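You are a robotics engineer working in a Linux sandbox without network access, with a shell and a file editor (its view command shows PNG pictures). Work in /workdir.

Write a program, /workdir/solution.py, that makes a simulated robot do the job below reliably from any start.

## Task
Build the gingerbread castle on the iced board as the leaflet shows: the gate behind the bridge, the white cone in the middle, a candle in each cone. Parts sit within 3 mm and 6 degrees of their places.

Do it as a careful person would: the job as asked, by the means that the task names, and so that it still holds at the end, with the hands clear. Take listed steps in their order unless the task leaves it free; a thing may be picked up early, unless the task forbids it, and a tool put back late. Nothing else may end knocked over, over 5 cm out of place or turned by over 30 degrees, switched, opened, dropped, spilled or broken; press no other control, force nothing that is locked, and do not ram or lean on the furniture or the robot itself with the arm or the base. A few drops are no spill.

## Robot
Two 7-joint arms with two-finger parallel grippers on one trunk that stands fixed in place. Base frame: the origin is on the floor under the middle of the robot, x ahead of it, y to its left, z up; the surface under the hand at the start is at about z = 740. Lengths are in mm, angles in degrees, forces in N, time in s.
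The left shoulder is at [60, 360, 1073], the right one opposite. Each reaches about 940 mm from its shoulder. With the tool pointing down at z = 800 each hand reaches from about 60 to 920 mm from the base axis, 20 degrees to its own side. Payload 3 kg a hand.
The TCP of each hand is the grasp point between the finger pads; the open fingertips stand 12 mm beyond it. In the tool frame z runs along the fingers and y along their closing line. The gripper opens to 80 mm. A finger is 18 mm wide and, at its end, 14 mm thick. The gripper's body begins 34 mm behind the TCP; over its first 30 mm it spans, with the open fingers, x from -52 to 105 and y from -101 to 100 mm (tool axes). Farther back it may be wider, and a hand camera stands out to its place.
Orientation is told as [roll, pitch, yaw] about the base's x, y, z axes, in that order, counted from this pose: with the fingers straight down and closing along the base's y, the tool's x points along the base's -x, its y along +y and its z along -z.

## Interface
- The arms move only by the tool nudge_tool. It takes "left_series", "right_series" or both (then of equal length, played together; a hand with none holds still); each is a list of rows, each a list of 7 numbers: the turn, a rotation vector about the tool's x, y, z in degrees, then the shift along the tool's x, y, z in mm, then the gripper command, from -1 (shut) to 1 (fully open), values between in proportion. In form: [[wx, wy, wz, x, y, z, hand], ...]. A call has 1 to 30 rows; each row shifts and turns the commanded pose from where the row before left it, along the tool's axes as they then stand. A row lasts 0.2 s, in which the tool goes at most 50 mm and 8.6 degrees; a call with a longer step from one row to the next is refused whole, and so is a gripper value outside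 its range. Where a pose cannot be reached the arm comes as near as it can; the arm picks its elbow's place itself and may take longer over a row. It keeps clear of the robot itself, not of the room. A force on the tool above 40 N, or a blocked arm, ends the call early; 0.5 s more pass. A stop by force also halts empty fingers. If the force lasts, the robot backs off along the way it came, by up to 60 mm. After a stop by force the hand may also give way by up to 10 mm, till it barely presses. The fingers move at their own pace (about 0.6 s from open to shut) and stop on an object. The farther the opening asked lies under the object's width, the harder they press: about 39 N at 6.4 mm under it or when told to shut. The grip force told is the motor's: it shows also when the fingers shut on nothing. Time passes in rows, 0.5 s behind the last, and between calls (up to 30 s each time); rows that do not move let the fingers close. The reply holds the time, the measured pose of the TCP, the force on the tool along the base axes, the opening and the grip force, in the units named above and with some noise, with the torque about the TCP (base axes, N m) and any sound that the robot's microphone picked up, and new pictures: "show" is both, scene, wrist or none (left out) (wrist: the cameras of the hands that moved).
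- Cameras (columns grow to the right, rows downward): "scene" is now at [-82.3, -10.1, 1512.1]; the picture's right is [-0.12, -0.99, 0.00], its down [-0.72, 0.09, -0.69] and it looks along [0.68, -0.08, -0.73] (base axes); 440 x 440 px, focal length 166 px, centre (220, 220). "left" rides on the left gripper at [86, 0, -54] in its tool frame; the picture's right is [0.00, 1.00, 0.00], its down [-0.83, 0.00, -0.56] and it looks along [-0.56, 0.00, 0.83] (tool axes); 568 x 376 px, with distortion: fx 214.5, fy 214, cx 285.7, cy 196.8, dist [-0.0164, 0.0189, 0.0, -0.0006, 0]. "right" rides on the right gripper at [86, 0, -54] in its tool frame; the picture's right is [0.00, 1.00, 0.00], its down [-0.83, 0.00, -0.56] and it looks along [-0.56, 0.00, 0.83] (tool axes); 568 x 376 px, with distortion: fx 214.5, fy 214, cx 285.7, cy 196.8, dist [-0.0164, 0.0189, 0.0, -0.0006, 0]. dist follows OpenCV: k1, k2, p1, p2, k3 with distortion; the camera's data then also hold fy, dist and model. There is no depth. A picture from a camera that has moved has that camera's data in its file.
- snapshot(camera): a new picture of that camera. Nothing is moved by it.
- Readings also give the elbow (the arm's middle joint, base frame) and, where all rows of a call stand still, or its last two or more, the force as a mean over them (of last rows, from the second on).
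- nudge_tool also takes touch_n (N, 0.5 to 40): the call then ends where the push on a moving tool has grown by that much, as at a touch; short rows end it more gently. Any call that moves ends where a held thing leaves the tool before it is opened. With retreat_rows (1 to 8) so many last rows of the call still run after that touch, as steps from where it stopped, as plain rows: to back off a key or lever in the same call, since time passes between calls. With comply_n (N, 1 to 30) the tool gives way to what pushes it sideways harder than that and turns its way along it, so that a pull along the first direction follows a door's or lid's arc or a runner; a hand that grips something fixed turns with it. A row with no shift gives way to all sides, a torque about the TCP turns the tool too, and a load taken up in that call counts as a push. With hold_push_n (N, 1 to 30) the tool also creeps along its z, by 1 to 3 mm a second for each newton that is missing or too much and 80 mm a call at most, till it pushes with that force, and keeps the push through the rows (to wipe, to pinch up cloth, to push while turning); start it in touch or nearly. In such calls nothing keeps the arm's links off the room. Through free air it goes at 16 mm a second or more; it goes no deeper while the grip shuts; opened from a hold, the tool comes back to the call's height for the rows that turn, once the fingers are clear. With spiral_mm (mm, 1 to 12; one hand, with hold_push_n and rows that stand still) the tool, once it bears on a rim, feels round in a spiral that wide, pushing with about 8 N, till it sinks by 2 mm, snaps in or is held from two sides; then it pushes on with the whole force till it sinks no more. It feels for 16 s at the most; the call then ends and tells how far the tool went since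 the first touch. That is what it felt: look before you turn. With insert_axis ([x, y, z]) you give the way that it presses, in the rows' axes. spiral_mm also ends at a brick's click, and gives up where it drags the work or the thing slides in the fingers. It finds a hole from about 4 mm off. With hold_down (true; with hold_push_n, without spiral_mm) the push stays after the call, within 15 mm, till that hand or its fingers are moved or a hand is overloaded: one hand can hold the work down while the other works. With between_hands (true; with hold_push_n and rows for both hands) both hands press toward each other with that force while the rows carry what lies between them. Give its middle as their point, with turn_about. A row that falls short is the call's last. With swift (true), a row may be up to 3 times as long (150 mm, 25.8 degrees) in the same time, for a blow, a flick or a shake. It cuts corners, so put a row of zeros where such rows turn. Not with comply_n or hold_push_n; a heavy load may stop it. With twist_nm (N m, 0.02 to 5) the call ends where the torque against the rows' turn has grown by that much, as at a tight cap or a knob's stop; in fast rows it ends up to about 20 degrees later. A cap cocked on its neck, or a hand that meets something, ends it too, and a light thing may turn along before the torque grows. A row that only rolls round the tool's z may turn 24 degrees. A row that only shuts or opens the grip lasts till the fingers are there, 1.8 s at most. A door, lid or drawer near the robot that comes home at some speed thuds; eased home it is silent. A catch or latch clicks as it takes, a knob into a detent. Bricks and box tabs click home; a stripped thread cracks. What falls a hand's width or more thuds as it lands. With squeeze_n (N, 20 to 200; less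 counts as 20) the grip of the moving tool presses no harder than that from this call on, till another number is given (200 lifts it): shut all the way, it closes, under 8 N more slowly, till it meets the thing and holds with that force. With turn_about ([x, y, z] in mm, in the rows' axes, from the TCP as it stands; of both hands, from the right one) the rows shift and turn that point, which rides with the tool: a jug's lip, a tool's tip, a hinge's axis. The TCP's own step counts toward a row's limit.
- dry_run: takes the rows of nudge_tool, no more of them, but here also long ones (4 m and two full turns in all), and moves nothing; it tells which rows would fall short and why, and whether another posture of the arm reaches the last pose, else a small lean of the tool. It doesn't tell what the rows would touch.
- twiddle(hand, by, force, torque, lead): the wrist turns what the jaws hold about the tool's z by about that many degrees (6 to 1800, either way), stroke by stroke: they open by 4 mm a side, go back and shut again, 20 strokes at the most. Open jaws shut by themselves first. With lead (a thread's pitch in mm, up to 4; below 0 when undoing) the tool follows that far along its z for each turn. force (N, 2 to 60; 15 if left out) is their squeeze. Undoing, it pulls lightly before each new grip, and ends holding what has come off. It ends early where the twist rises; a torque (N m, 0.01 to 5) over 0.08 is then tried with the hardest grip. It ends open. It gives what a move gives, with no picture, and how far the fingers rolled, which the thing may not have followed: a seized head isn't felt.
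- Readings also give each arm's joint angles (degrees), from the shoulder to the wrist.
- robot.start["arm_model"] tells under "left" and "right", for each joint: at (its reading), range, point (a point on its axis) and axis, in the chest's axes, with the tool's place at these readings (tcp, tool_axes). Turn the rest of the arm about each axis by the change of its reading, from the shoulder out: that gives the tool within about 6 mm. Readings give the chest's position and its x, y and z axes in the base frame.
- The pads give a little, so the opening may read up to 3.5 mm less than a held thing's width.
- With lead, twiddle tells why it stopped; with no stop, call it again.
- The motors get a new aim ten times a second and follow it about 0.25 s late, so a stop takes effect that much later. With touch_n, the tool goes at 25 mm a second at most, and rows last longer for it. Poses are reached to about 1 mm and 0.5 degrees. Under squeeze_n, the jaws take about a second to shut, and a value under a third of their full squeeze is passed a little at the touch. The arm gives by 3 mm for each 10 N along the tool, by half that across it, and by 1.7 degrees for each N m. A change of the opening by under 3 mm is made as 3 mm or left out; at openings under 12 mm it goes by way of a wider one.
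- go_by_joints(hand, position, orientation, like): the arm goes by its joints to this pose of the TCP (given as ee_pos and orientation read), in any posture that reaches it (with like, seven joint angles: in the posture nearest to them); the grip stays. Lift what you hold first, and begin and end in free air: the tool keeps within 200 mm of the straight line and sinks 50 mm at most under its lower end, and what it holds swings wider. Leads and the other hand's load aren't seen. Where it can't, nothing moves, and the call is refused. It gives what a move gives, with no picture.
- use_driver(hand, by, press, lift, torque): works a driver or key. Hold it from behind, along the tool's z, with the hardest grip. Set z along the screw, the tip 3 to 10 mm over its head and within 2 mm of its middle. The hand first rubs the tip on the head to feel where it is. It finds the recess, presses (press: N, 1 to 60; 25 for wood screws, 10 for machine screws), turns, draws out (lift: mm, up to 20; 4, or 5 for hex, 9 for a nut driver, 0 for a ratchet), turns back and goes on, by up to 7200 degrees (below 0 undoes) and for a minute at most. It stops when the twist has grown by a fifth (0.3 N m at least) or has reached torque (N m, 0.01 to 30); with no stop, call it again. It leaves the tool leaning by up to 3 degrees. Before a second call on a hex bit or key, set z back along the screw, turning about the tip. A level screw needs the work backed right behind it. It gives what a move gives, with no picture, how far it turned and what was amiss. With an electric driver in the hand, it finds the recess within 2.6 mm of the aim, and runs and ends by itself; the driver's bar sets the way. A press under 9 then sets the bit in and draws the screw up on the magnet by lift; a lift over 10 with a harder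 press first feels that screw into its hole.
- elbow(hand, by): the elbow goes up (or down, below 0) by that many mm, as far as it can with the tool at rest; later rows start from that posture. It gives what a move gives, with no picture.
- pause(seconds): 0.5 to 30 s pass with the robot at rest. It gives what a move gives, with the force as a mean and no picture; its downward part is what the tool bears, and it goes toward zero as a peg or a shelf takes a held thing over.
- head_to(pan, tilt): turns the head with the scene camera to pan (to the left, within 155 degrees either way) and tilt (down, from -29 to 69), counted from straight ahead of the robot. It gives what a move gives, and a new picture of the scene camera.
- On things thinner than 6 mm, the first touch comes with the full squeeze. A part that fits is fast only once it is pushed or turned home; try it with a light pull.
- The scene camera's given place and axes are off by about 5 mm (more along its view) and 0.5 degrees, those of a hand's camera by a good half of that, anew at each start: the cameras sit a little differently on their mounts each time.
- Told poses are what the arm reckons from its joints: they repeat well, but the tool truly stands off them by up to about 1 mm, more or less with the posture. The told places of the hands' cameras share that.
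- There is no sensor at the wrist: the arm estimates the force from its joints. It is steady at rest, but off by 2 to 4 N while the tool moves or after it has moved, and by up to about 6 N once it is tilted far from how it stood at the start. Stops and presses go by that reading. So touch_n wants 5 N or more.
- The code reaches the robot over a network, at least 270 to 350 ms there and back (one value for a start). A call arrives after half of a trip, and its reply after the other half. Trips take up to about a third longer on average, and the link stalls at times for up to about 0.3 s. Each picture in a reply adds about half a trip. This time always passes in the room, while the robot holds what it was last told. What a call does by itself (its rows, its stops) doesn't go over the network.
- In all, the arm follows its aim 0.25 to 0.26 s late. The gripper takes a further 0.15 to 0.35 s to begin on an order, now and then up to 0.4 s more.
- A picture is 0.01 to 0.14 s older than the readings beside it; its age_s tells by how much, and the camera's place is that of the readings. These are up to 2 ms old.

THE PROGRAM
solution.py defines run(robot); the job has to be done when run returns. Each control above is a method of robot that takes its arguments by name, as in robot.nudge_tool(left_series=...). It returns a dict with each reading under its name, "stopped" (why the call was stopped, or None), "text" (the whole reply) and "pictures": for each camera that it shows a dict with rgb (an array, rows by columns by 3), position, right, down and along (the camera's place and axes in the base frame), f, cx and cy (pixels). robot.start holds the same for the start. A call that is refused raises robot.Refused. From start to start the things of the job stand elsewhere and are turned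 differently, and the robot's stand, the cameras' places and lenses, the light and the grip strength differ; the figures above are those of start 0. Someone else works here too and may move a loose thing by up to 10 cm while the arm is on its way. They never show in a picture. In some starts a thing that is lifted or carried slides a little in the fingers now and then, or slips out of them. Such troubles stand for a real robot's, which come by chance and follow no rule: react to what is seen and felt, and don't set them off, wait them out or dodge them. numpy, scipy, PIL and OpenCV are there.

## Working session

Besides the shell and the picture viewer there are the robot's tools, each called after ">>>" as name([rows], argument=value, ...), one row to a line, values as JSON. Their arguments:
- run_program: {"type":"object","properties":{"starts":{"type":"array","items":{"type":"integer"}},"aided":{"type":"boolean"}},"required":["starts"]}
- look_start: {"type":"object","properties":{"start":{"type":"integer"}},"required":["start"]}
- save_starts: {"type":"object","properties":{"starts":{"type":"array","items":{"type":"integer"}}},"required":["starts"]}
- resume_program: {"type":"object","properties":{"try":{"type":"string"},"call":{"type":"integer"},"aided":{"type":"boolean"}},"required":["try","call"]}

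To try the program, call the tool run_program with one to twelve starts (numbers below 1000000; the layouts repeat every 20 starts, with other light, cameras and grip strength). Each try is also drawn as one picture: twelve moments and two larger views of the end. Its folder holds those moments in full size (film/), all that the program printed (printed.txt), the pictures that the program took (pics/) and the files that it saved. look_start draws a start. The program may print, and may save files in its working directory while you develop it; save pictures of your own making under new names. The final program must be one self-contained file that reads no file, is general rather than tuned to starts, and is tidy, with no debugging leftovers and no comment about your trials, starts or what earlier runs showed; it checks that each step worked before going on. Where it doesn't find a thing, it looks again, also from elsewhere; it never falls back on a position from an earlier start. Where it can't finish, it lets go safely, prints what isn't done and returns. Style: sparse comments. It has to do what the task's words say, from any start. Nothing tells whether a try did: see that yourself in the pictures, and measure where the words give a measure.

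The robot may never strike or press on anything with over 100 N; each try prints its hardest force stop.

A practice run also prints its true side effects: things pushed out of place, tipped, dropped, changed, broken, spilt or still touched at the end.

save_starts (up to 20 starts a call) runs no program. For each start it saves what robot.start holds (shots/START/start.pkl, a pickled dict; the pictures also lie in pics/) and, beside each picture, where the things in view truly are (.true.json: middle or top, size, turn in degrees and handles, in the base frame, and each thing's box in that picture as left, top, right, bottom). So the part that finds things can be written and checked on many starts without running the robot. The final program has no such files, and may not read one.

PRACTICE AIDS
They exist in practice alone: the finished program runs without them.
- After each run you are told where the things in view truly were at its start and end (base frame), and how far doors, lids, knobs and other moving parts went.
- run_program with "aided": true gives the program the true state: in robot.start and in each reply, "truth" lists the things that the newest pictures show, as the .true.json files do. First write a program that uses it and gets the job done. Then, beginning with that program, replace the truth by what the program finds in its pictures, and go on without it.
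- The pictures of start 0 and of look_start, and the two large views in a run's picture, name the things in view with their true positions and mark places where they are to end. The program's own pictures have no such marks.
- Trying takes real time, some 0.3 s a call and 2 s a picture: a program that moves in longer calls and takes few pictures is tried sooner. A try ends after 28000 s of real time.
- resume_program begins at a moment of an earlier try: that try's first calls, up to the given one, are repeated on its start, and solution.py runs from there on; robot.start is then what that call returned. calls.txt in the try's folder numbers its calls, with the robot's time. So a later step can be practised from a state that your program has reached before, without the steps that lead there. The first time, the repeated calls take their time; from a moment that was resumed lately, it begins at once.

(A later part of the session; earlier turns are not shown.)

```bash
cd /workdir && cat src/45_find.py src/50_arm.py
```

```text
# ---------------------------------------------------------------- finding things

class Thing:
    def __init__(self, kind, pose):
        self.kind, self.pose, self.place = kind, pose, None

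    @property
    def shape(self):
        return SHAPES[self.kind]

    @property
    def body(self):
        return self.shape, self.pose

    @property
    def middle(self):
        return apply(self.pose, self.shape.middle)

    @property
    def top(self):
        return apply(self.pose, self.shape.corners)[:, 2].max()

    @property
    def foot(self):
        return apply(self.pose, self.shape.corners)[:, 2].min()


def grid(centre, half, step):
    ticks = np.arange(-half, half + 1e-6, step)
    return np.stack([*np.meshgrid(centre[0] + ticks, centre[1] + ticks, indexing="ij"), np.zeros((len(ticks),) * 2)], -1)


def correlate(image, kernel):
    return cv2.filter2D(np.float32(image), -1, np.float32(kernel), borderType=cv2.BORDER_CONSTANT)


def spot_board(view, centre, half, others=()):
    """The board's rough pose and how well (up to 1) the icing's colours agree with it."""
    points, step = grid(centre, half, 4) + UP * ICING, 4
    pixels = view.project(points)
    seen = view.inside(pixels) * (1 - lookup(np.float32(view.blind(others)), pixels))
    green, blue = (seen * (2 * lookup(view.maps[c], pixels) - 1) for c in ("green", "blue"))
    best = (None, -1)
    for yaw in range(0, 360, 4):
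        local = apply(frame(BOARD_MIDDLE, -yaw), grid((0, 0), 168, step))

        def within(patches, more=0):
            return np.any([(abs(local - at)[..., :2] < (w / 2 + more, d / 2 + more)).all(-1) for w, d, at in patches], 0)
        moat, plate = within(MOATS), [(200, 236, BOARD_MIDDLE)]
        icing = within(plate) & ~within(POCKETS) & ~moat
        bare = within(plate, 12) & ~icing
        score = 0.4 * correlate(green, icing / icing.sum() - bare / bare.sum()) + 0.2 * correlate(blue, moat / moat.sum())
        at = np.unravel_index(score.argmax(), score.shape)
        if score[at] > best[1]:
            best = frame(points[at], yaw) @ frame(-BOARD_MIDDLE), score[at]
    return best


def spot_tray(views, centre, others):
    """The pose of the grey tray nearest to centre, and how well (up to 1) it stands out from the warm table."""
    points = grid(centre, 270, 3) + UP * (TABLE + 7)
    warmth, seen = np.sum([lookup(v.warmth(others), v.project(points)) for v in views], 0).transpose(2, 0, 1)
    warmth = (2 * warmth - seen) / (seen + 0.1)
    best = (None, -1)
    for yaw in np.arange(-90, 90, 1.5):
        out = (abs(apply(frame(yaw=-yaw), grid((0, 0), 228, 3))[..., :2]) - TRAY_SIZE / 2).max(-1)
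        band = np.sign(out) * (abs(out) < 12)
        score = correlate(warmth, band / abs(band).sum())
        at = np.unravel_index(score.argmax(), score.shape)
        if score[at] > best[1]:
            best = frame((*points[at][:2], TABLE), yaw), score[at]
    return best


def find_border(views, origin, yaws, ahead, across):
    """The frame on the middle of a straight stretch, 420 long, where the table's warm colour ends.

    It is sought ahead of origin in the directions yaws; where none shows, it is taken to be as near as can be.
    """
    mesh = np.stack(np.broadcast_arrays(np.arange(*ahead, 3.0)[:, None], np.arange(*across, 10.0), 0), -1)
    maps = [v.warmth([]) for v in views]
    best = frame((*origin[:2], TABLE), np.mean(yaws)) @ frame(mesh[0].mean(0)), 0.12
    for yaw in yaws:
        axes = frame((*origin[:2], TABLE), yaw)
        warmth, seen = np.moveaxis([lookup(m, v.project(apply(axes, mesh))) for m, v in zip(maps, views)], -1, 0)
        seen = (seen[:, :-4] > 0.9) & (seen[:, 4:] > 0.9)
        drop, count = (ndimage.uniform_filter1d(1.0 * a.sum(0), 42, mode="constant")
                       for a in ((warmth[:, :-4] - warmth[:, 4:]) * seen, seen))
        clear = drop / (count + 0.7)
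        i, j = np.unravel_index(clear.argmax(), clear.shape)
        if clear[i, j] > best[1]:
            best = axes @ frame(mesh[i + 2, j]), clear[i, j]
    return best[0]


class Room:
    """What the hands keep off: the door along the table's left edge, its handle, and the leaflet."""
    OUTLINE = np.vstack([hand_shape(80).edges[::4, 0], hand_shape(80).corners, np.c_[circle(70, 12), np.full(12, -200)]])

    def __init__(self, views, centre):
        self.edge = find_border(views, centre, [90], (460, 800), (-420, 0))[1, 3]
        self.handle = centre[0] - 60
        self.leaflet = inverse(find_border(views, centre, range(-16, 17, 2), (140, 420), (-330, 330)))

    def gap(self, tool):
        points = apply(tool, self.OUTLINE)
        door = self.edge + np.where(points[:, 0] < self.handle, -18, 30) - points[:, 1]
        x, y, z = apply(self.leaflet, points).T
        return min(door.min(), np.maximum(0.58 * z - x, abs(y) - 235).min())


def shading(views, pose, normal, spots, beside, others):
    """How much brighter a face is at spots than beside them, and the weight of that evidence."""
    total = weight = 0.0
    spots, beside = apply(pose, spots), apply(pose, beside)
    for view in views:
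        ray = view.eye - spots.mean(0)
        size = ray @ pose[:3, :3] @ normal * view.focal[0] / (ray @ ray)
        seen = view.sees(spots, [*view.hand, *others]) & view.sees(beside, [*view.hand, *others])
        if size > 0.1 and seen.any():
            a, b = (lookup(view.rgb, view.project(p[seen])).mean() + 5 for p in (spots, beside))
            weight += size * seen.mean()
            total += size * seen.mean() * (a - b) / (a + b)
    return total, weight


def presence(views, shape, pose, others):
    """The share of a shape's area in the views that has its colour, and that area in pixels."""
    solid, total, area = shape.solids[0], 0.0, 0.0
    points = apply(pose, solid.inner)
    for view in views:
        seen = view.sees(points, others, 8)
        for hand, tool in view.hand:
            seen[seen] = ~hand.hides(tool, view.eye, points[seen], 3.0)
        size = solid.radius * solid.girth * (view.focal[0] / np.linalg.norm(points.mean(0) - view.eye)) ** 2 / len(points)
        total += size * lookup(view.filled(solid.colour), view.project(points[seen])).sum()
        area += size * seen.sum()
    return total / (area + 1e-6), area


def face_points(xs, y, zs):
    return np.array([(x, y, z) for x in xs for z in zs], float)


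def identify(views, kind, pose, others):
    """What the marks on a thing say: its kind, its pose with the grooves to +x and +y, and if that is sure."""
    if kind == "tower":
        spots, beside = face_points((-2, 2), 18, range(44, 59, 2)), face_points((-12, 12), 18, range(44, 59, 2))
        bright = np.array([shading(views, pose @ frame(yaw=90 * k), (0, 1, 0), spots, beside, others)[0] for k in range(4)])
        bright = bright[2:] - bright[:2]
        if bright[0] < 0:
            pose = pose @ frame(yaw=180)
        if bright[0] * bright[1] > 0:
            pose = pose @ frame(yaw=90)
        return kind, pose, abs(bright).min() > 0.03
    if kind in ("wall", "gate"):
        spots, beside = face_points((-4, 4), 3, range(20, 37, 2)), face_points((-21, 21), 3, range(24, 41, 2))
        faces = [shading(views, pose @ frame(yaw=yaw), (0, 1, 0), beside, beside * (1.65, 1, 1), others) for yaw in (0, 180)]
        arch = [shading(views, pose @ frame(yaw=yaw), (0, 1, 0), spots, beside * (1.65, 1, 1), others) for yaw in (0, 180)]
        (windows, weight), (arch, _) = np.sum(faces, 0), np.sum(arch, 0)
        return "wall" if windows + arch > 0 else "gate", pose, abs(windows + arch) > 0.03
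    if "cone" in kind:
        band, pink = apply(pose, np.c_[circle(16.2), np.full(28, 6)]), []
        for view in views:
            seen = view.sees(band, [*view.hand, *others])
            seen &= ((view.eye - band) * unit(band - band.mean(0))).sum(1) > 0.3 * np.linalg.norm(view.eye - band[0])
            pink += list(lookup(view.maps["pink"], view.project(band[seen])))
        return "pink cone" if np.sum(pink) > 0.2 * len(pink) else "white cone", pose, len(pink) > 4
    return kind, pose, True


class Search:
    """Looks for shapes in the space that all views show in the shape's colour, over the board and beside it."""
    STEP = 2.0

    def __init__(self, views, centre, board):
        self.views, self.ground = views, grid(centre, 220, self.STEP)
        x, y, _ = abs(apply(inverse(board), self.ground) - BOARD_MIDDLE).transpose(2, 0, 1)
        self.ground[..., 2] = np.where((x < 100) & (y < 118), ICING, TRAY)
        self.pixels = {}

    def evidence(self, colour, others):
        maps = []
        for view in self.views:
            own = cv2.erode(cv2.dilate(view.filled(colour), np.ones((7, 7), np.uint8)), np.ones((5, 5), np.uint8))
            if colour == "crust":
                trim = np.maximum(view.maps["white"], view.maps["dark"])
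                trim *= cv2.morphologyEx(own, cv2.MORPH_CLOSE, np.ones((29, 29), np.uint8))
                own = np.maximum(own, cv2.dilate(trim, np.ones((3, 3), np.uint8)))
            open_ = 1 - np.float32(view.blind(others))
            maps.append(np.dstack([(1 - own) * open_, open_]))

        @functools.lru_cache(None)
        def level(z):
            if z not in self.pixels:
                self.pixels[z] = [np.float32(view.project(self.ground + UP * z)) for view in self.views]
            values = np.array([lookup(m, p) for m, p in zip(maps, self.pixels[z])])
            against, count = values[..., 0], values[..., 1].sum(0)
            return (1 - against.max(0) - against.sum(0) / (count + 1e-3)) * np.minimum(count, 2) / 2
        return level

    def candidates(self, solid, rests, others):
        """Poses of a solid, best first; rests are its possible poses over the origin."""
        level = self.evidence(solid.colour, others)
        around = grid((0, 0), 2 * np.ceil(solid.radius / 2) + 8, self.STEP)
        scores = []
        for rest in rests:
            heights = apply(rest, solid.corners)[:, 2]
            middle, score, count = apply(rest, solid.middle) * (1, 1, 0), 0, 0
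            for z in np.unique(np.round(np.linspace(heights.min(), heights.max(), 9)[1::2] / 2) * 2):
                distance = solid.distance(apply(inverse(rest), around + middle + UP * z))
                core, halo = distance < -0.5, (distance > 2.5) & (distance < 7)
                if core.any():
                    score, count = score + correlate(level(z), core / core.sum() - 0.5 * halo / halo.sum()), count + 1
            scores.append(score / count)
        best, which = np.max(scores, 0), np.argmax(scores, 0)
        peaks = np.argwhere((best == ndimage.maximum_filter(best, 9)) & (best > 0.3))
        for at in sorted(map(tuple, peaks), key=lambda at: -best[at])[:12]:
            rest = rests[which[at]]
            yield shifted(rest, self.ground[at] - apply(rest, solid.middle) * (1, 1, 0))


# ---------------------------------------------------------------- arms

class Arm:
    SQUEEZE = 20

    def __init__(self, robot, name):
        self.robot, self.name, self.side = robot, name, SIDE[name]
        self.shoulder = np.array([60.0, 360.0 * self.side, 1073.0])
        self.room = self.load = self.hold = None
        self.note(robot.start)
        self.asked = self.opening
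        self.mount = inverse(self.tool) @ told_pose(robot.start["pictures"][name])
        self.balance = NEUTRAL

    def note(self, reply):
        roll, pitch, yaw = reply[self.name + "_orientation"]
        self.tool = frame(reply[self.name + "_ee_pos"], yaw, pitch, roll) @ TOOL_DOWN
        self.opening = reply[self.name + "_opening"]
        self.joints = np.array(reply[self.name + "_joint angles"])
        if self.load:
            self.load.pose = self.tool @ self.hold

    @property
    def home(self):
        return tool_pose((335, min(370 * self.side, self.room.edge - 150), 1050))

    @property
    def parked(self):
        return np.linalg.norm((self.tool - self.home)[:3, 3]) < 10

    def bearing(self, point):
        return heading(point - self.shoulder)

    def angles(self, pose):
        """Roll, pitch and yaw of a tool pose, and the yaw's offset from the middle of the wrist's range."""
        roll, pitch, yaw = Rotation.from_matrix((pose @ TOOL_DOWN)[:3, :3]).as_euler("xyz", degrees=True)
        middle = self.bearing(pose[:3, 3]) - 45 * self.side
        return roll, pitch, middle + wrap(yaw - middle), wrap(yaw - middle)

    def stretch(self, pose):
        axis = pose[:3, 2]
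        flange = pose[:3, 3] - 207 * axis - self.shoulder
        return np.linalg.norm(flange - 88 * unit(flange - axis * (flange @ axis)))

    def effort(self, pose):
        """How awkward a tool pose is, also when raised; infinite if out of reach or too near the room."""
        stretch = max(self.stretch(pose), self.stretch(at_height(pose, CRUISE)))
        lean = 180 - tilt(pose)
        if stretch > 703 or self.stretch(pose) < 240 or lean > 58:
            return np.inf
        turn, gap = abs(self.angles(pose)[3]), self.room.gap(pose)
        if turn > 152 or gap < 8:
            return np.inf
        return 1.5 * (lean / 10) ** 2 + max(0, stretch - 680) / 5 + (turn / 100) ** 4 + max(0, 30 - gap) / 8

    def between(self, start, goal, pace, turn=8.0):
        """Poses on the way from start to goal; at a brisk pace they ease in and out."""
        a, b = (np.r_[p[:3, 3], self.angles(p)[:3]] for p in (start, goal))
        n = int(np.ceil(max(np.linalg.norm((b - a)[:3]) / pace, np.abs(b - a)[3:].sum() / turn, 1e-3)))
        steps = np.r_[0.4, np.ones(n), 0.4] if 10 < pace < 100 else np.ones(n)
        return [frame(x[:3], x[5], x[4], x[3]) @ TOOL_DOWN for x in a + np.outer(np.cumsum(steps) / steps.sum(), b - a)]

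    def rows(self, path, *paces):
        poses = [self.tool]
        for goal in path:
            poses += self.between(poses[-1], goal, *paces)
        steps = [untwist(inverse(a) @ b).tolist() for a, b in zip(poses, poses[1:])]
        return [[*step[3:], *step[:3], self.grip] for step in steps]

    @property
    def grip(self):
        return float(np.clip(self.asked / 40 - 1, -1, 1))

    def send(self, rows, **options):
        try:
            reply = self.robot.nudge_tool(**{self.name + "_series": rows}, squeeze_n=self.SQUEEZE, **options)
        except self.robot.Refused as refusal:
            raise Trouble(f"a move was refused: {refusal}")
        self.note(reply)
        if self.load and self.opening < 2.5:
            raise Trouble(f"the {self.load.kind} has slipped out of the hand")
        return reply

    def straighten(self):
        """Takes back the sideways swing that the elbow gathers as the hand turns; the hand stays."""
        swing = self.joints[2] + 6 * self.side
        if abs(swing) > 12:
            roll, pitch, yaw, _ = self.angles(self.tool)
            like = self.joints + swing * np.array([1.0, 0, -1.1, 0, 0, 0, 0])
            with contextlib.suppress(self.robot.Refused):
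                self.note(self.robot.go_by_joints(hand=self.name, position=self.tool[:3, 3].tolist(),
                                                  orientation=[roll, pitch, wrap(yaw)], like=like.tolist()))

    def can_follow(self, path):
        rows = self.rows(path, 400, 100)
        try:
            return "every row is in reach" in self.robot.dry_run(**{self.name + "_series": rows})["text"]
        except self.robot.Refused:
            return False

    def move(self, *path, pace=45):
        rows = self.rows(path, pace)
        for i in range(0, len(rows), 30):
            stopped = self.send(rows[i:i + 30])["stopped"]
            if stopped:
                raise Trouble(f"the {self.name} arm was stopped: {stopped}")
        miss = untwist(inverse(self.tool) @ path[-1])
        if np.linalg.norm(miss[:3]) > 8 or np.linalg.norm(miss[3:]) > 3:
            raise Trouble(f"the {self.name} arm fell short")

    def feel(self, *path, pace=2, force=6):
        """Moves slowly and tells whether a touch ended the move."""
        rows = self.rows(path, pace, 2)
        return any(self.send(rows[i:i + 30], touch_n=force)["stopped"] for i in range(0, len(rows), 30))

    def reach(self, *path):
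        """Moves slowly and tells whether it got there. It tries twice, as the force reading can feign a touch."""
        return any(not self.feel(*way, pace=5, force=8) or np.linalg.norm((self.tool - way[-1])[:3, 3]) < 2.5
                   for way in (path, path[-1:]))

    def set_opening(self, opening):
        self.asked = opening
        self.send([[0, 0, 0, 0, 0, 0, self.grip]])

    def look(self):
        picture = self.send([[0, 0, 0, 0, 0, 0, self.grip]], show="wrist")["pictures"][self.name]
        return View(picture, self.tool @ self.mount, self.balance, self.tool, self.opening)
```

```bash
cd /workdir && cat src/60_plan.py src/65_scene.py
```

```text
# ---------------------------------------------------------------- planning

@dataclasses.dataclass
class Handling:
    """How a kind of part is gripped and set in."""
    count: int
    width: float
    height: float
    symmetry: int
    entry: float
    before: float
    after: float
    yaws: tuple = (0,)
    offsets: tuple = (0,)
    slack: float = 0
    socket: float = 0
    pushes: tuple = (6, 8)
    play: tuple = (2, 2, 2, 5, 5, 3)
    perch: int = 16
    leeway: float = 2.5

    def grasps(self):
        return [tool_pose((0, 0, self.height), yaw) @ frame((offset, 0, 0), pitch=pitch)
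                for pitch in (0, 10, -10, 20, -20, 30, -30, 42, -42, 52, -52)
                for yaw in self.yaws for offset in self.offsets]

    def turns(self):
        return [frame(yaw=360 * k / self.symmetry) for k in range(self.symmetry)]


PARTS = {
    "keep": Handling(1, 48, 83, 4, 6, 70, 62),
    "tower": Handling(4, 36, 63, 1, 6, 58, 50, yaws=(0, 90, 180, 270)),
    "wall": Handling(3, 6, 46, 2, 87, 28, 15, slack=34, socket=18, play=(2, 0.7, 1.5, 0.7, 1.5, 0.7)),
    "gate": Handling(1, 6, 46, 2, 87, 28, 15, slack=34, socket=18, play=(2, 0.7, 1.5, 0.7, 1.5, 0.7)),
    "bridge": Handling(1, 30, 18, 2, 6, 48, 37, yaws=(90,), offsets=(0, 6, -6, 10, -10), slack=4, pushes=(5, 5)),
    "pink cone": Handling(4, 32, 18, 24, 8, 45, 44),
    "white cone": Handling(1, 32, 18, 24, 8, 45, 44),
    "candle": Handling(5, 6, 33, 24, 14, 24, 20, socket=13, play=(1.5, 1.5, 0.5, 5, 5, 3), perch=0, leeway=6.5),
}


class Place:
    """Where a part belongs in the castle's frame, and the places that carry it."""

    def __init__(self, step, kind, at, yaw=0, on=()):
        self.step, self.kind, self.pose, self.on = step, kind, frame(at, yaw), on
        self.thing, self.close_ups, self.redone = None, [], 0


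def leaflet():
    floor = -UP * POCKET_DEPTH
    keep = Place(1, "keep", floor)
    towers = [Place(2, "tower", at + floor, 90 * k) for k, at in enumerate(CORNERS)]
    panels = [Place(3, "wall" if k else "gate", (CORNERS[k] + CORNERS[k - 3]) / 2, 90 * k, (towers[k], towers[k - 3]))
              for k in range(4)]
    cones = [Place(5, "pink cone", t.pose[:3, 3] + UP * 85, on=(t,)) for t in towers]
    cones.append(Place(5, "white cone", floor + UP * 105, on=(keep,)))
    candles = [Place(6, "candle", c.pose[:3, 3] + UP * 36, on=(c,)) for c in cones]
    return [keep, *towers, *panels, Place(4, "bridge", BRIDGE_AT + floor), *cones, *candles]


def gap_between(shape, pose, others, limit=12.0):
    """The least distance, up to limit, from a shape to others; below zero where they overlap."""
    points, gap = apply(pose, shape.probes), limit
    for other, place in others:
        near = np.linalg.norm(points - apply(place, other.middle), axis=1) < other.radius + 25
        if near.any():
            gap = min(gap, other.distance(place, points[near]).min(),
                      shape.distance(pose, apply(place, other.probes)).min())
        if gap < -30:
            break
    return gap


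def hand_gap(tool, opening, others):
    """As gap_between, also to the trays; away from the fingers their rims count."""
    hand = hand_shape(round(opening))
    corners = apply(tool, hand.corners)
    floor = TRAY + 14 * (hand.corners[:, 2] < -30)
    return min((corners[:, 2] - floor).min() + 1.5, gap_between(hand, tool, others))


@dataclasses.dataclass
class Stance:
    """A part's pose, the tool's pose on it, and how far over that the hand has to let go."""
    cost: float
    pose: np.ndarray = None
    tool: np.ndarray = None
    short: float = 0.0


def room_for(tool, opening, others, slack):
    """The least rise, up to slack, that keeps the hand clear, and the gap then."""
    rise, gap = 0.0, hand_gap(tool, opening, others)
    while gap < 2.5 and rise + 2.5 - gap <= slack:
        rise = min(slack, rise + max(2.6 - gap, 1))
        gap = hand_gap(shifted(tool, UP * rise), opening, others)
    return rise, gap


def stance(arm, part, pose, grasp, opening, others, slack=0, below=np.inf):
    """The best of a part's equal poses for one grasp."""
    best = Stance(below)
    poses = [pose @ turn for turn in part.turns]
    efforts = [arm.effort(p @ grasp) for p in poses]
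    for k in np.argsort(efforts):
        if efforts[k] >= best.cost:
            break
        rise, gap = room_for(poses[k] @ grasp, opening, others, slack)
        cost = efforts[k] + 0.1 * rise + 0.7 * max(0, 8 - gap)
        if gap >= 2.5 and cost < best.cost:
            best = Stance(cost, poses[k], poses[k] @ grasp, rise)
    return best if best.pose is not None else Stance(np.inf)


@dataclasses.dataclass
class Transfer:
    cost: float
    arm: Arm = None
    thing: Thing = None
    grasp: int = 0
    pick: Stance = None
    put: Stance = None
    place: Place = None
    seat: np.ndarray = None
    setbacks: int = 0


def plan_transfer(arms, thing, targets, others, burden, below=np.inf):
    """The best way for one arm to take a thing to one of the target poses."""
    part, best = PARTS[thing.kind], Transfer(below)
    for (k, grasp), arm in itertools.product(enumerate(part.grasps), arms):
        extra = burden(arm, thing, k) + abs(grasp[:2, 3]).sum() / 10
        least = [min(arm.effort(p @ turn @ grasp) for p in poses for turn in part.turns)
                 for poses in ([thing.pose], targets)]
        if extra + sum(least) >= best.cost:
            continue
        pick = stance(arm, part, thing.pose, grasp, part.before, others, 0, best.cost - extra - least[1])
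        for target in targets if pick.pose is not None else ():
            put = stance(arm, part, target, grasp, part.after, others, part.slack, best.cost - extra - pick.cost)
            if put.pose is not None:
                best = Transfer(extra + pick.cost + put.cost, arm, thing, k, pick, put)
    return best if best.arm else Transfer(np.inf)


# ---------------------------------------------------------------- keeping track of things

SURVEY = ((0, -5, 310), (-60, 20, 290), (60, 10, 290), (-45, -5, 260), (100, 0, 260), (0, 28, 260))
RESTING = (0.8, 0.8, 0.6, 0.4, 0.4, 1)


class Scene:
    """Knows where the board and the parts are, and moves the hands about to find that out."""

    def __init__(self, robot):
        self.robot = robot
        self.arms = [Arm(robot, name) for name in ("right", "left")]
        self.places = leaflet()
        self.board = self.room = None
        self.unfound = collections.Counter()
        self.things, self.sites, self.trays, self.sockets, self.traces, self.unchecked = [], [], [], [], [], []

    @property
    def loose(self):
        return [t for t in self.things if not t.place]

    def bodies(self, but=None):
        return [t.body for t in self.things if t is not but]

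    def obstacles(self, but=None):
        return self.bodies(but) + [(BOARD, self.board)] + [(RIMS, tray) for tray in self.trays]

    @property
    def centre(self):
        return apply(self.board, BOARD_MIDDLE)

    def set_board(self, pose):
        for thing in self.things:
            if thing.place:
                thing.pose = pose @ inverse(self.board) @ thing.pose
        self.board = pose

    def forget(self, thing):
        self.things.remove(thing)
        if thing.place:
            thing.place.thing = None

    def lose(self, thing):
        self.forget(thing)
        self.traces.append(thing.middle)

    def lacking(self):
        known = collections.Counter(t.kind for t in self.things)
        return collections.Counter({kind: part.count for kind, part in PARTS.items()}) - known

    def route(self, arm, start, goal):
        """Poses from start to goal that keep the hand and its load above all things and off the door."""
        points = hand_shape(80).corners
        if arm.load:
            points = np.vstack([points, apply(arm.hold, arm.load.shape.corners) + (0, 0, 12)])
        a, b = start[:2, 3], goal[:2, 3]
        top = TRAY + max([64] + [SHAPES[kind].height for kind in self.lacking()])
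        for thing in self.things:
            at = thing.middle[:2]
            nearest = a + (b - a) * np.clip((at - a) @ (b - a) / ((b - a) @ (b - a) + 1e-6), 0, 1)
            if thing is not arm.load and np.linalg.norm(at - nearest) < (170 if thing.place else 270):
                top = max(top, thing.top)
        z = top + 25 - min((points @ p[2, :3]).min() for p in arm.between(start, goal, 999, 15) + [start])
        ends = [at_height(p, max(z, p[2, 3])) for p in (start, goal)]
        path = ends
        for aside in range(20, 200, 20):
            way = [p for leg in zip(path, path[1:]) for p in arm.between(*leg, 25)]
            if min(map(self.room.gap, way)) > min(20, *map(self.room.gap, ends)) - 3:
                break
            path = [ends[0], *(shifted(p, (-aside / 3, -aside, 0)) for p in ends), ends[1]]
        return (path if start[2, 3] < z - 3 else path[1:]) + ([goal] if goal[2, 3] < z else [])

    def travel(self, arm, goal, short=False):
        """Goes to goal, or with short only to over it, once the other arm is out of the way."""
        self.make_way(arm)
        path = self.route(arm, arm.tool, goal)
        top = max(p[2, 3] for p in path)
        if path[0][2, 3] > arm.tool[2, 3] and np.allclose(path[0][:2], arm.tool[:2]):
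            arm.move(path.pop(0))
        arm.straighten()
        down = len(path) > 1 and goal[2, 3] < top - 25
        arm.move(*(path[:-1] if down else path))
        arm.straighten()
        if down and not short:
            arm.move(goal)

    def park(self, arm):
        if not arm.parked:
            arm.move(*self.route(arm, arm.tool, arm.home))

    def make_way(self, arm):
        for other in self.arms:
            if other is not arm:
                self.park(other)

    def look_at(self, arm, target, turn, pitch, distance):
        """A view of target from about that side, steepness and distance, as the reach allows."""
        for share, k in itertools.product((1, 0.5, 0), sorted(range(7, -10, -1), key=abs)):
            yaw = arm.bearing(target) + share * turn * arm.side * (1 - 0.1 * max(k, 0))
            pose = camera_pose(target, distance + 8 * k, yaw, pitch - 6 * k)
            pose = at_height(pose, max(p[2, 3] for p in self.route(arm, pose, pose)))
            pose = shifted(pose, (0, min(0, self.room.gap(pose) - 30), 0))
            if arm.effort(pose) < np.inf:
                if arm.load is None:
                    self.make_way(arm)
                    self.rise(arm)
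                    arm.asked = 80
                self.travel(arm, pose)
                return arm.look()
        raise Trouble("a place to look at is out of reach")

    def rise(self, arm):
        clear = self.route(arm, arm.tool, arm.tool)[0]
        if clear[2, 3] > arm.tool[2, 3] + 10:
            arm.move(clear)

    def nearest_arm(self, point):
        return min(self.arms, key=lambda arm: np.linalg.norm(point[:2] - arm.shoulder[:2]))

    def find_board(self):
        pictures = self.robot.start["pictures"]
        views = [View(pictures["scene"], told_pose(pictures["scene"]))]
        views += [View(pictures[arm.name], arm.tool @ arm.mount, NEUTRAL, arm.tool, arm.opening) for arm in self.arms]
        turns = [(0, 50), (-25, 45), (25, 45), (0, 65), (0, 35)]
        while True:
            self.board, score = spot_board(views[0], (600, 0), 440)
            if score < 0.4:
                self.board, score = max((spot_board(v, (600, 0), 440) for v in views), key=lambda found: found[1])
            if score >= 0.4:
                break
            if not turns:
                raise Trouble("the board was not found")
            pan, down = turns.pop(0)
            picture = self.robot.head_to(pan=pan, tilt=down)["pictures"]["scene"]
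            views[0] = View(picture, told_pose(picture))
        self.room = Room(views, self.centre)
        for arm in self.arms:
            arm.room = self.room

    def calibrate(self, arm):
        """Finds how the camera sits on the hand, and its colour cast, from the board and the finger pads."""
        for turns in ((60, 0, -60), (-45, 10, 45), (30, -10, -70)):
            views = [self.look_at(arm, self.centre, turn, -5 if abs(turn) > 20 else -15, 240) for turn in turns]
            icing = np.vstack([v.rgb[v.maps["icing"] > 0.8] for v in views])
            if len(icing) < 5000:
                continue
            balance = np.median(chroma(icing), axis=1) - GREEN, np.median(icing.mean(1))
            for view in views:
                view.set_balance(balance)
            guess, _ = spot_board(views[1], self.centre, 160)
            fit = Fit(views, [(BOARD, guess)], (20, 20, 0.3, 0.05, 0.05, 5), self.bodies(),
                      (10, 10, 6, 4, 2.5, 2, 2), lens_sigma=(4, 4, 6, 0.7, 0.7, 0.7))
            self.set_board(upright(fit.pose, ICING))
            if fit.share > 0.55:
                arm.mount, arm.balance = arm.mount @ fit.lens, balance
                return
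        raise Trouble(f"the {arm.name} camera could not be set by the board")

    def refit(self, views, thing, sigma=(20, 20, 0.02, 0.02, 0.02, 20), reaches=(4, 2.5, 2), but=None):
        if PARTS[thing.kind].symmetry > 4:
            sigma = (*sigma[:5], 0.01)
        return Fit(views, [thing.body], sigma, self.obstacles(but or thing), reaches)

    def settle(self, views, thing):
        """Fits a roughly known loose thing to the views, at rest on the table, a tray or the icing."""
        thing.pose = max((self.refit(views, thing, (20, 20, 1.5, 0.02, 0.02, 20), reaches)
                          for reaches in ((4, 2.5, 2), (12, 8, 4, 2.5, 2))), key=lambda fit: fit.share).pose
        floor = min((TABLE, TRAY, ICING), key=lambda z: abs(z - thing.foot) - 2 * (z == TRAY))
        thing.pose = shifted(thing.pose, UP * (floor - thing.foot))
        fit = self.refit(views, thing)
        thing.pose = fit.pose
        return fit

    def search_places(self, views):
        """Adds the lacking things that have fallen into their places, all the way or not."""
        for place in self.places:
            if self.lacking()[place.kind] and not place.thing and all(p.thing for p in place.on):
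                seat, part = self.board @ place.pose, PARTS[place.kind]
                fits = [self.refit(views, Thing(place.kind, shifted(seat, UP * z)), part.play, (5, 3, 2))
                        for z in range(0, max(part.perch, part.entry - 20) + 1, 4)]
                fit = max(fits, key=lambda fit: fit.share)
                thing = Thing(place.kind, fit.pose)
                if fit.plain and gap_between(*thing.body, [t.body for t in self.loose]) > -3:
                    self.things.append(thing)
                    if np.linalg.norm((fit.pose - seat)[:3, 3]) < 4:
                        thing.pose, thing.place, place.thing = seat, place, thing
                        self.unchecked.append(place)

    def search_kinds(self, space, kinds):
        """Adds the lacking things of one shape that show in the space."""
        shape, symmetry, trials, found = SHAPES[kinds[0]], PARTS[kinds[0]].symmetry, [], []
        yaws = [0] if symmetry > 4 else range(0, 180 if symmetry == 2 else 90, 6)
        for pose in space.candidates(shape.solids[0], [frame(yaw=yaw) for yaw in yaws], self.bodies()):
            if gap_between(shape, pose, self.bodies()) > -6:
                thing = Thing(identify(space.views, kinds[0], pose, self.bodies())[0], pose)
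                trials.append((thing, self.settle(space.views, thing)))
        for thing, fit in sorted(trials, key=lambda trial: -trial[1].share):
            if self.lacking().keys() & kinds and fit.plain and gap_between(*thing.body, self.bodies()) > -3:
                self.things.append(thing)
                found.append(thing)
        return found

    def search(self, views, centre):
        """Adds the lacking things that show in the views; gives them, and those of them that are unclear."""
        space, found, unsure = Search(views, centre, self.board), [], []
        for kinds in (["keep"], ["tower"], ["wall", "gate"], ["white cone", "pink cone"], ["bridge"], ["candle"]):
            while self.lacking().keys() & kinds and (more := self.search_kinds(space, kinds)):
                found += more
        for thing in found:
            thing.pose = self.refit(views, thing).pose
            thing.kind, thing.pose, sure = identify(views, thing.kind, thing.pose, self.bodies(thing))
            if not sure:
                unsure.append(thing)
        counts = collections.Counter(t.kind for t in self.things)
        return found, unsure + [t for t in found if counts[t.kind] > PARTS[t.kind].count]

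    def review(self, views, but=None):
        """Forgets the things that should show plainly in the views and do not."""
        gone = []
        for thing in self.things:
            near = [v for v in views if np.linalg.norm(thing.middle - v.eye) < 380 and v.sees(thing.middle[None], (), 20)]
            colour, area = presence(near, *thing.body, self.obstacles(thing))
            if thing is not but and area > 40 and colour < 0.25:
                fit = self.refit(near, thing, RESTING, (3, 2))
                if fit.extent > 25 and fit.share < 0.15:
                    gone.append(thing)
        for thing in gone:
            self.lose(thing)
        return gone

    def survey(self, centre):
        """Looks round centre from three sides, and from more while things there are unclear."""
        arm, views, found = self.nearest_arm(centre), [], []
        for side in SURVEY:
            views.append(self.look_at(arm, np.r_[centre[:2], ICING], *side))
            if len(views) >= 3:
                for thing in found:
                    self.forget(thing)
                self.review(views)
                self.search_places(views)
                found, unsure = self.search(views, centre)
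                if not unsure:
                    break
        tray, score = spot_tray(views, centre, self.bodies())
        if score > 0.25 + 0.2 * (len(self.trays) > 1):
            self.trays = [other for other in self.trays if np.linalg.norm((other - tray)[:3, 3]) > 250] + [tray]
        return found

    def get_to_know(self):
        if not self.sites:
            self.find_board()
        for arm in self.arms[len(self.sites):]:
            self.calibrate(arm)
            site = self.centre + (0, 315 * arm.side, 0)
            self.sockets += [(t.kind, t.pose) for t in self.survey(site) if PARTS[t.kind].socket]
            self.sites.append(site)

    def find_lacking(self):
        """Looks where things were last seen, then all over the table."""
        for centre in [*self.traces[::-1][:2], self.centre, *self.sites]:
            if self.lacking():
                self.survey(centre)
        self.traces, self.unfound = [], self.lacking()
        if self.unfound:
            raise Trouble("not found: " + ", ".join(self.unfound))

    def follow_board(self, views):
        def fit_at(pose, sigma, reaches):
            castle = [(t.shape, pose @ inverse(self.board) @ t.pose) for t in self.things if t.place]
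            return Fit(views, [(BOARD, pose), *castle], sigma, [t.body for t in self.loose], reaches)
        fit = fit_at(upright(self.board, ICING), (0.7, 0.7, 0.5, 0.08, 0.08, 0.15), (3, 2, 2))
        if fit.share < 0.4:
            guesses = [self.board] + [spot_board(v, self.centre, 180)[0] for v in views]
            fits = [fit_at(upright(g, ICING), (8, 8, 0.5, 0.08, 0.08, 4), (12, 10, 6, 4, 2.5, 2)) for g in guesses]
            best = max(fits, key=lambda fit: fit.share)
            if best.share > 0.45:
                fit = best
            elif fit.share < max(0.22, best.share - 0.05):
                raise Trouble("the board is not where it was")
        self.set_board(fit.pose)

    def verify(self, thing, views, marks):
        """Tells if a placed part sits straight and, with marks, is the right one and way round; else notes how it is."""
        part, seated = PARTS[thing.kind], self.refit(views, thing, RESTING, (3, 2))
        guesses = [(shifted(thing.pose, UP * z), part.play) for z in range(0, part.perch + 1, 4)]
        if thing.kind == "bridge":
            guesses += [(thing.pose @ frame((0, 1.5 * s, 3), roll=8 * s), (0.7, 0.7, 0.5, 1, 1, 1)) for s in (1, -1)]
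        free = max((self.refit(views, Thing(thing.kind, pose), sigma, (5, 3, 2), thing) for pose, sigma in guesses),
                   key=lambda fit: fit.support)
        off = np.linalg.norm(apply(free.pose, thing.shape.middle) - thing.middle)
        turn = np.linalg.norm(untwist(inverse(thing.pose) @ free.pose)[3:])
        askew = max(off / 3, turn / 6) > (0.8 if thing.place.redone < 2 else 1)
        kind, pose, sure = identify(views, thing.kind, thing.pose, self.obstacles(thing))
        if askew and free.support > 1.25 * seated.support + 8 and free.share > max(0.35, seated.share + 0.05):
            thing.pose = free.pose
        elif marks and sure and (kind != thing.kind or not np.allclose(pose, thing.pose)):
            thing.kind, thing.pose = kind, pose
        else:
            return True
        thing.place.redone += 1
        thing.place.thing = thing.place = None
        return False

    def inspect(self):
        """Looks at the castle from three sides for parts that are gone or sit wrong; new ones are checked closer."""
        arm = self.nearest_arm(self.centre)
        views = [self.look_at(arm, self.board[:3, 3] + UP * 50, *side) for side in ((0, 0, 270), (-65, 10, 270), (65, 10, 270))]
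        self.follow_board(views)
        self.review(views)
        new, self.unchecked, wrong = self.unchecked, [], []
        for place in self.places[::-1]:
            if place.thing and not any(other.thing and place in other.on for other in self.places):
                if not self.verify(place.thing, views + place.close_ups * (place in new), place in new):
                    wrong.append(place.kind)
        if wrong:
            raise Trouble("not sitting right: " + ", ".join(wrong))
```

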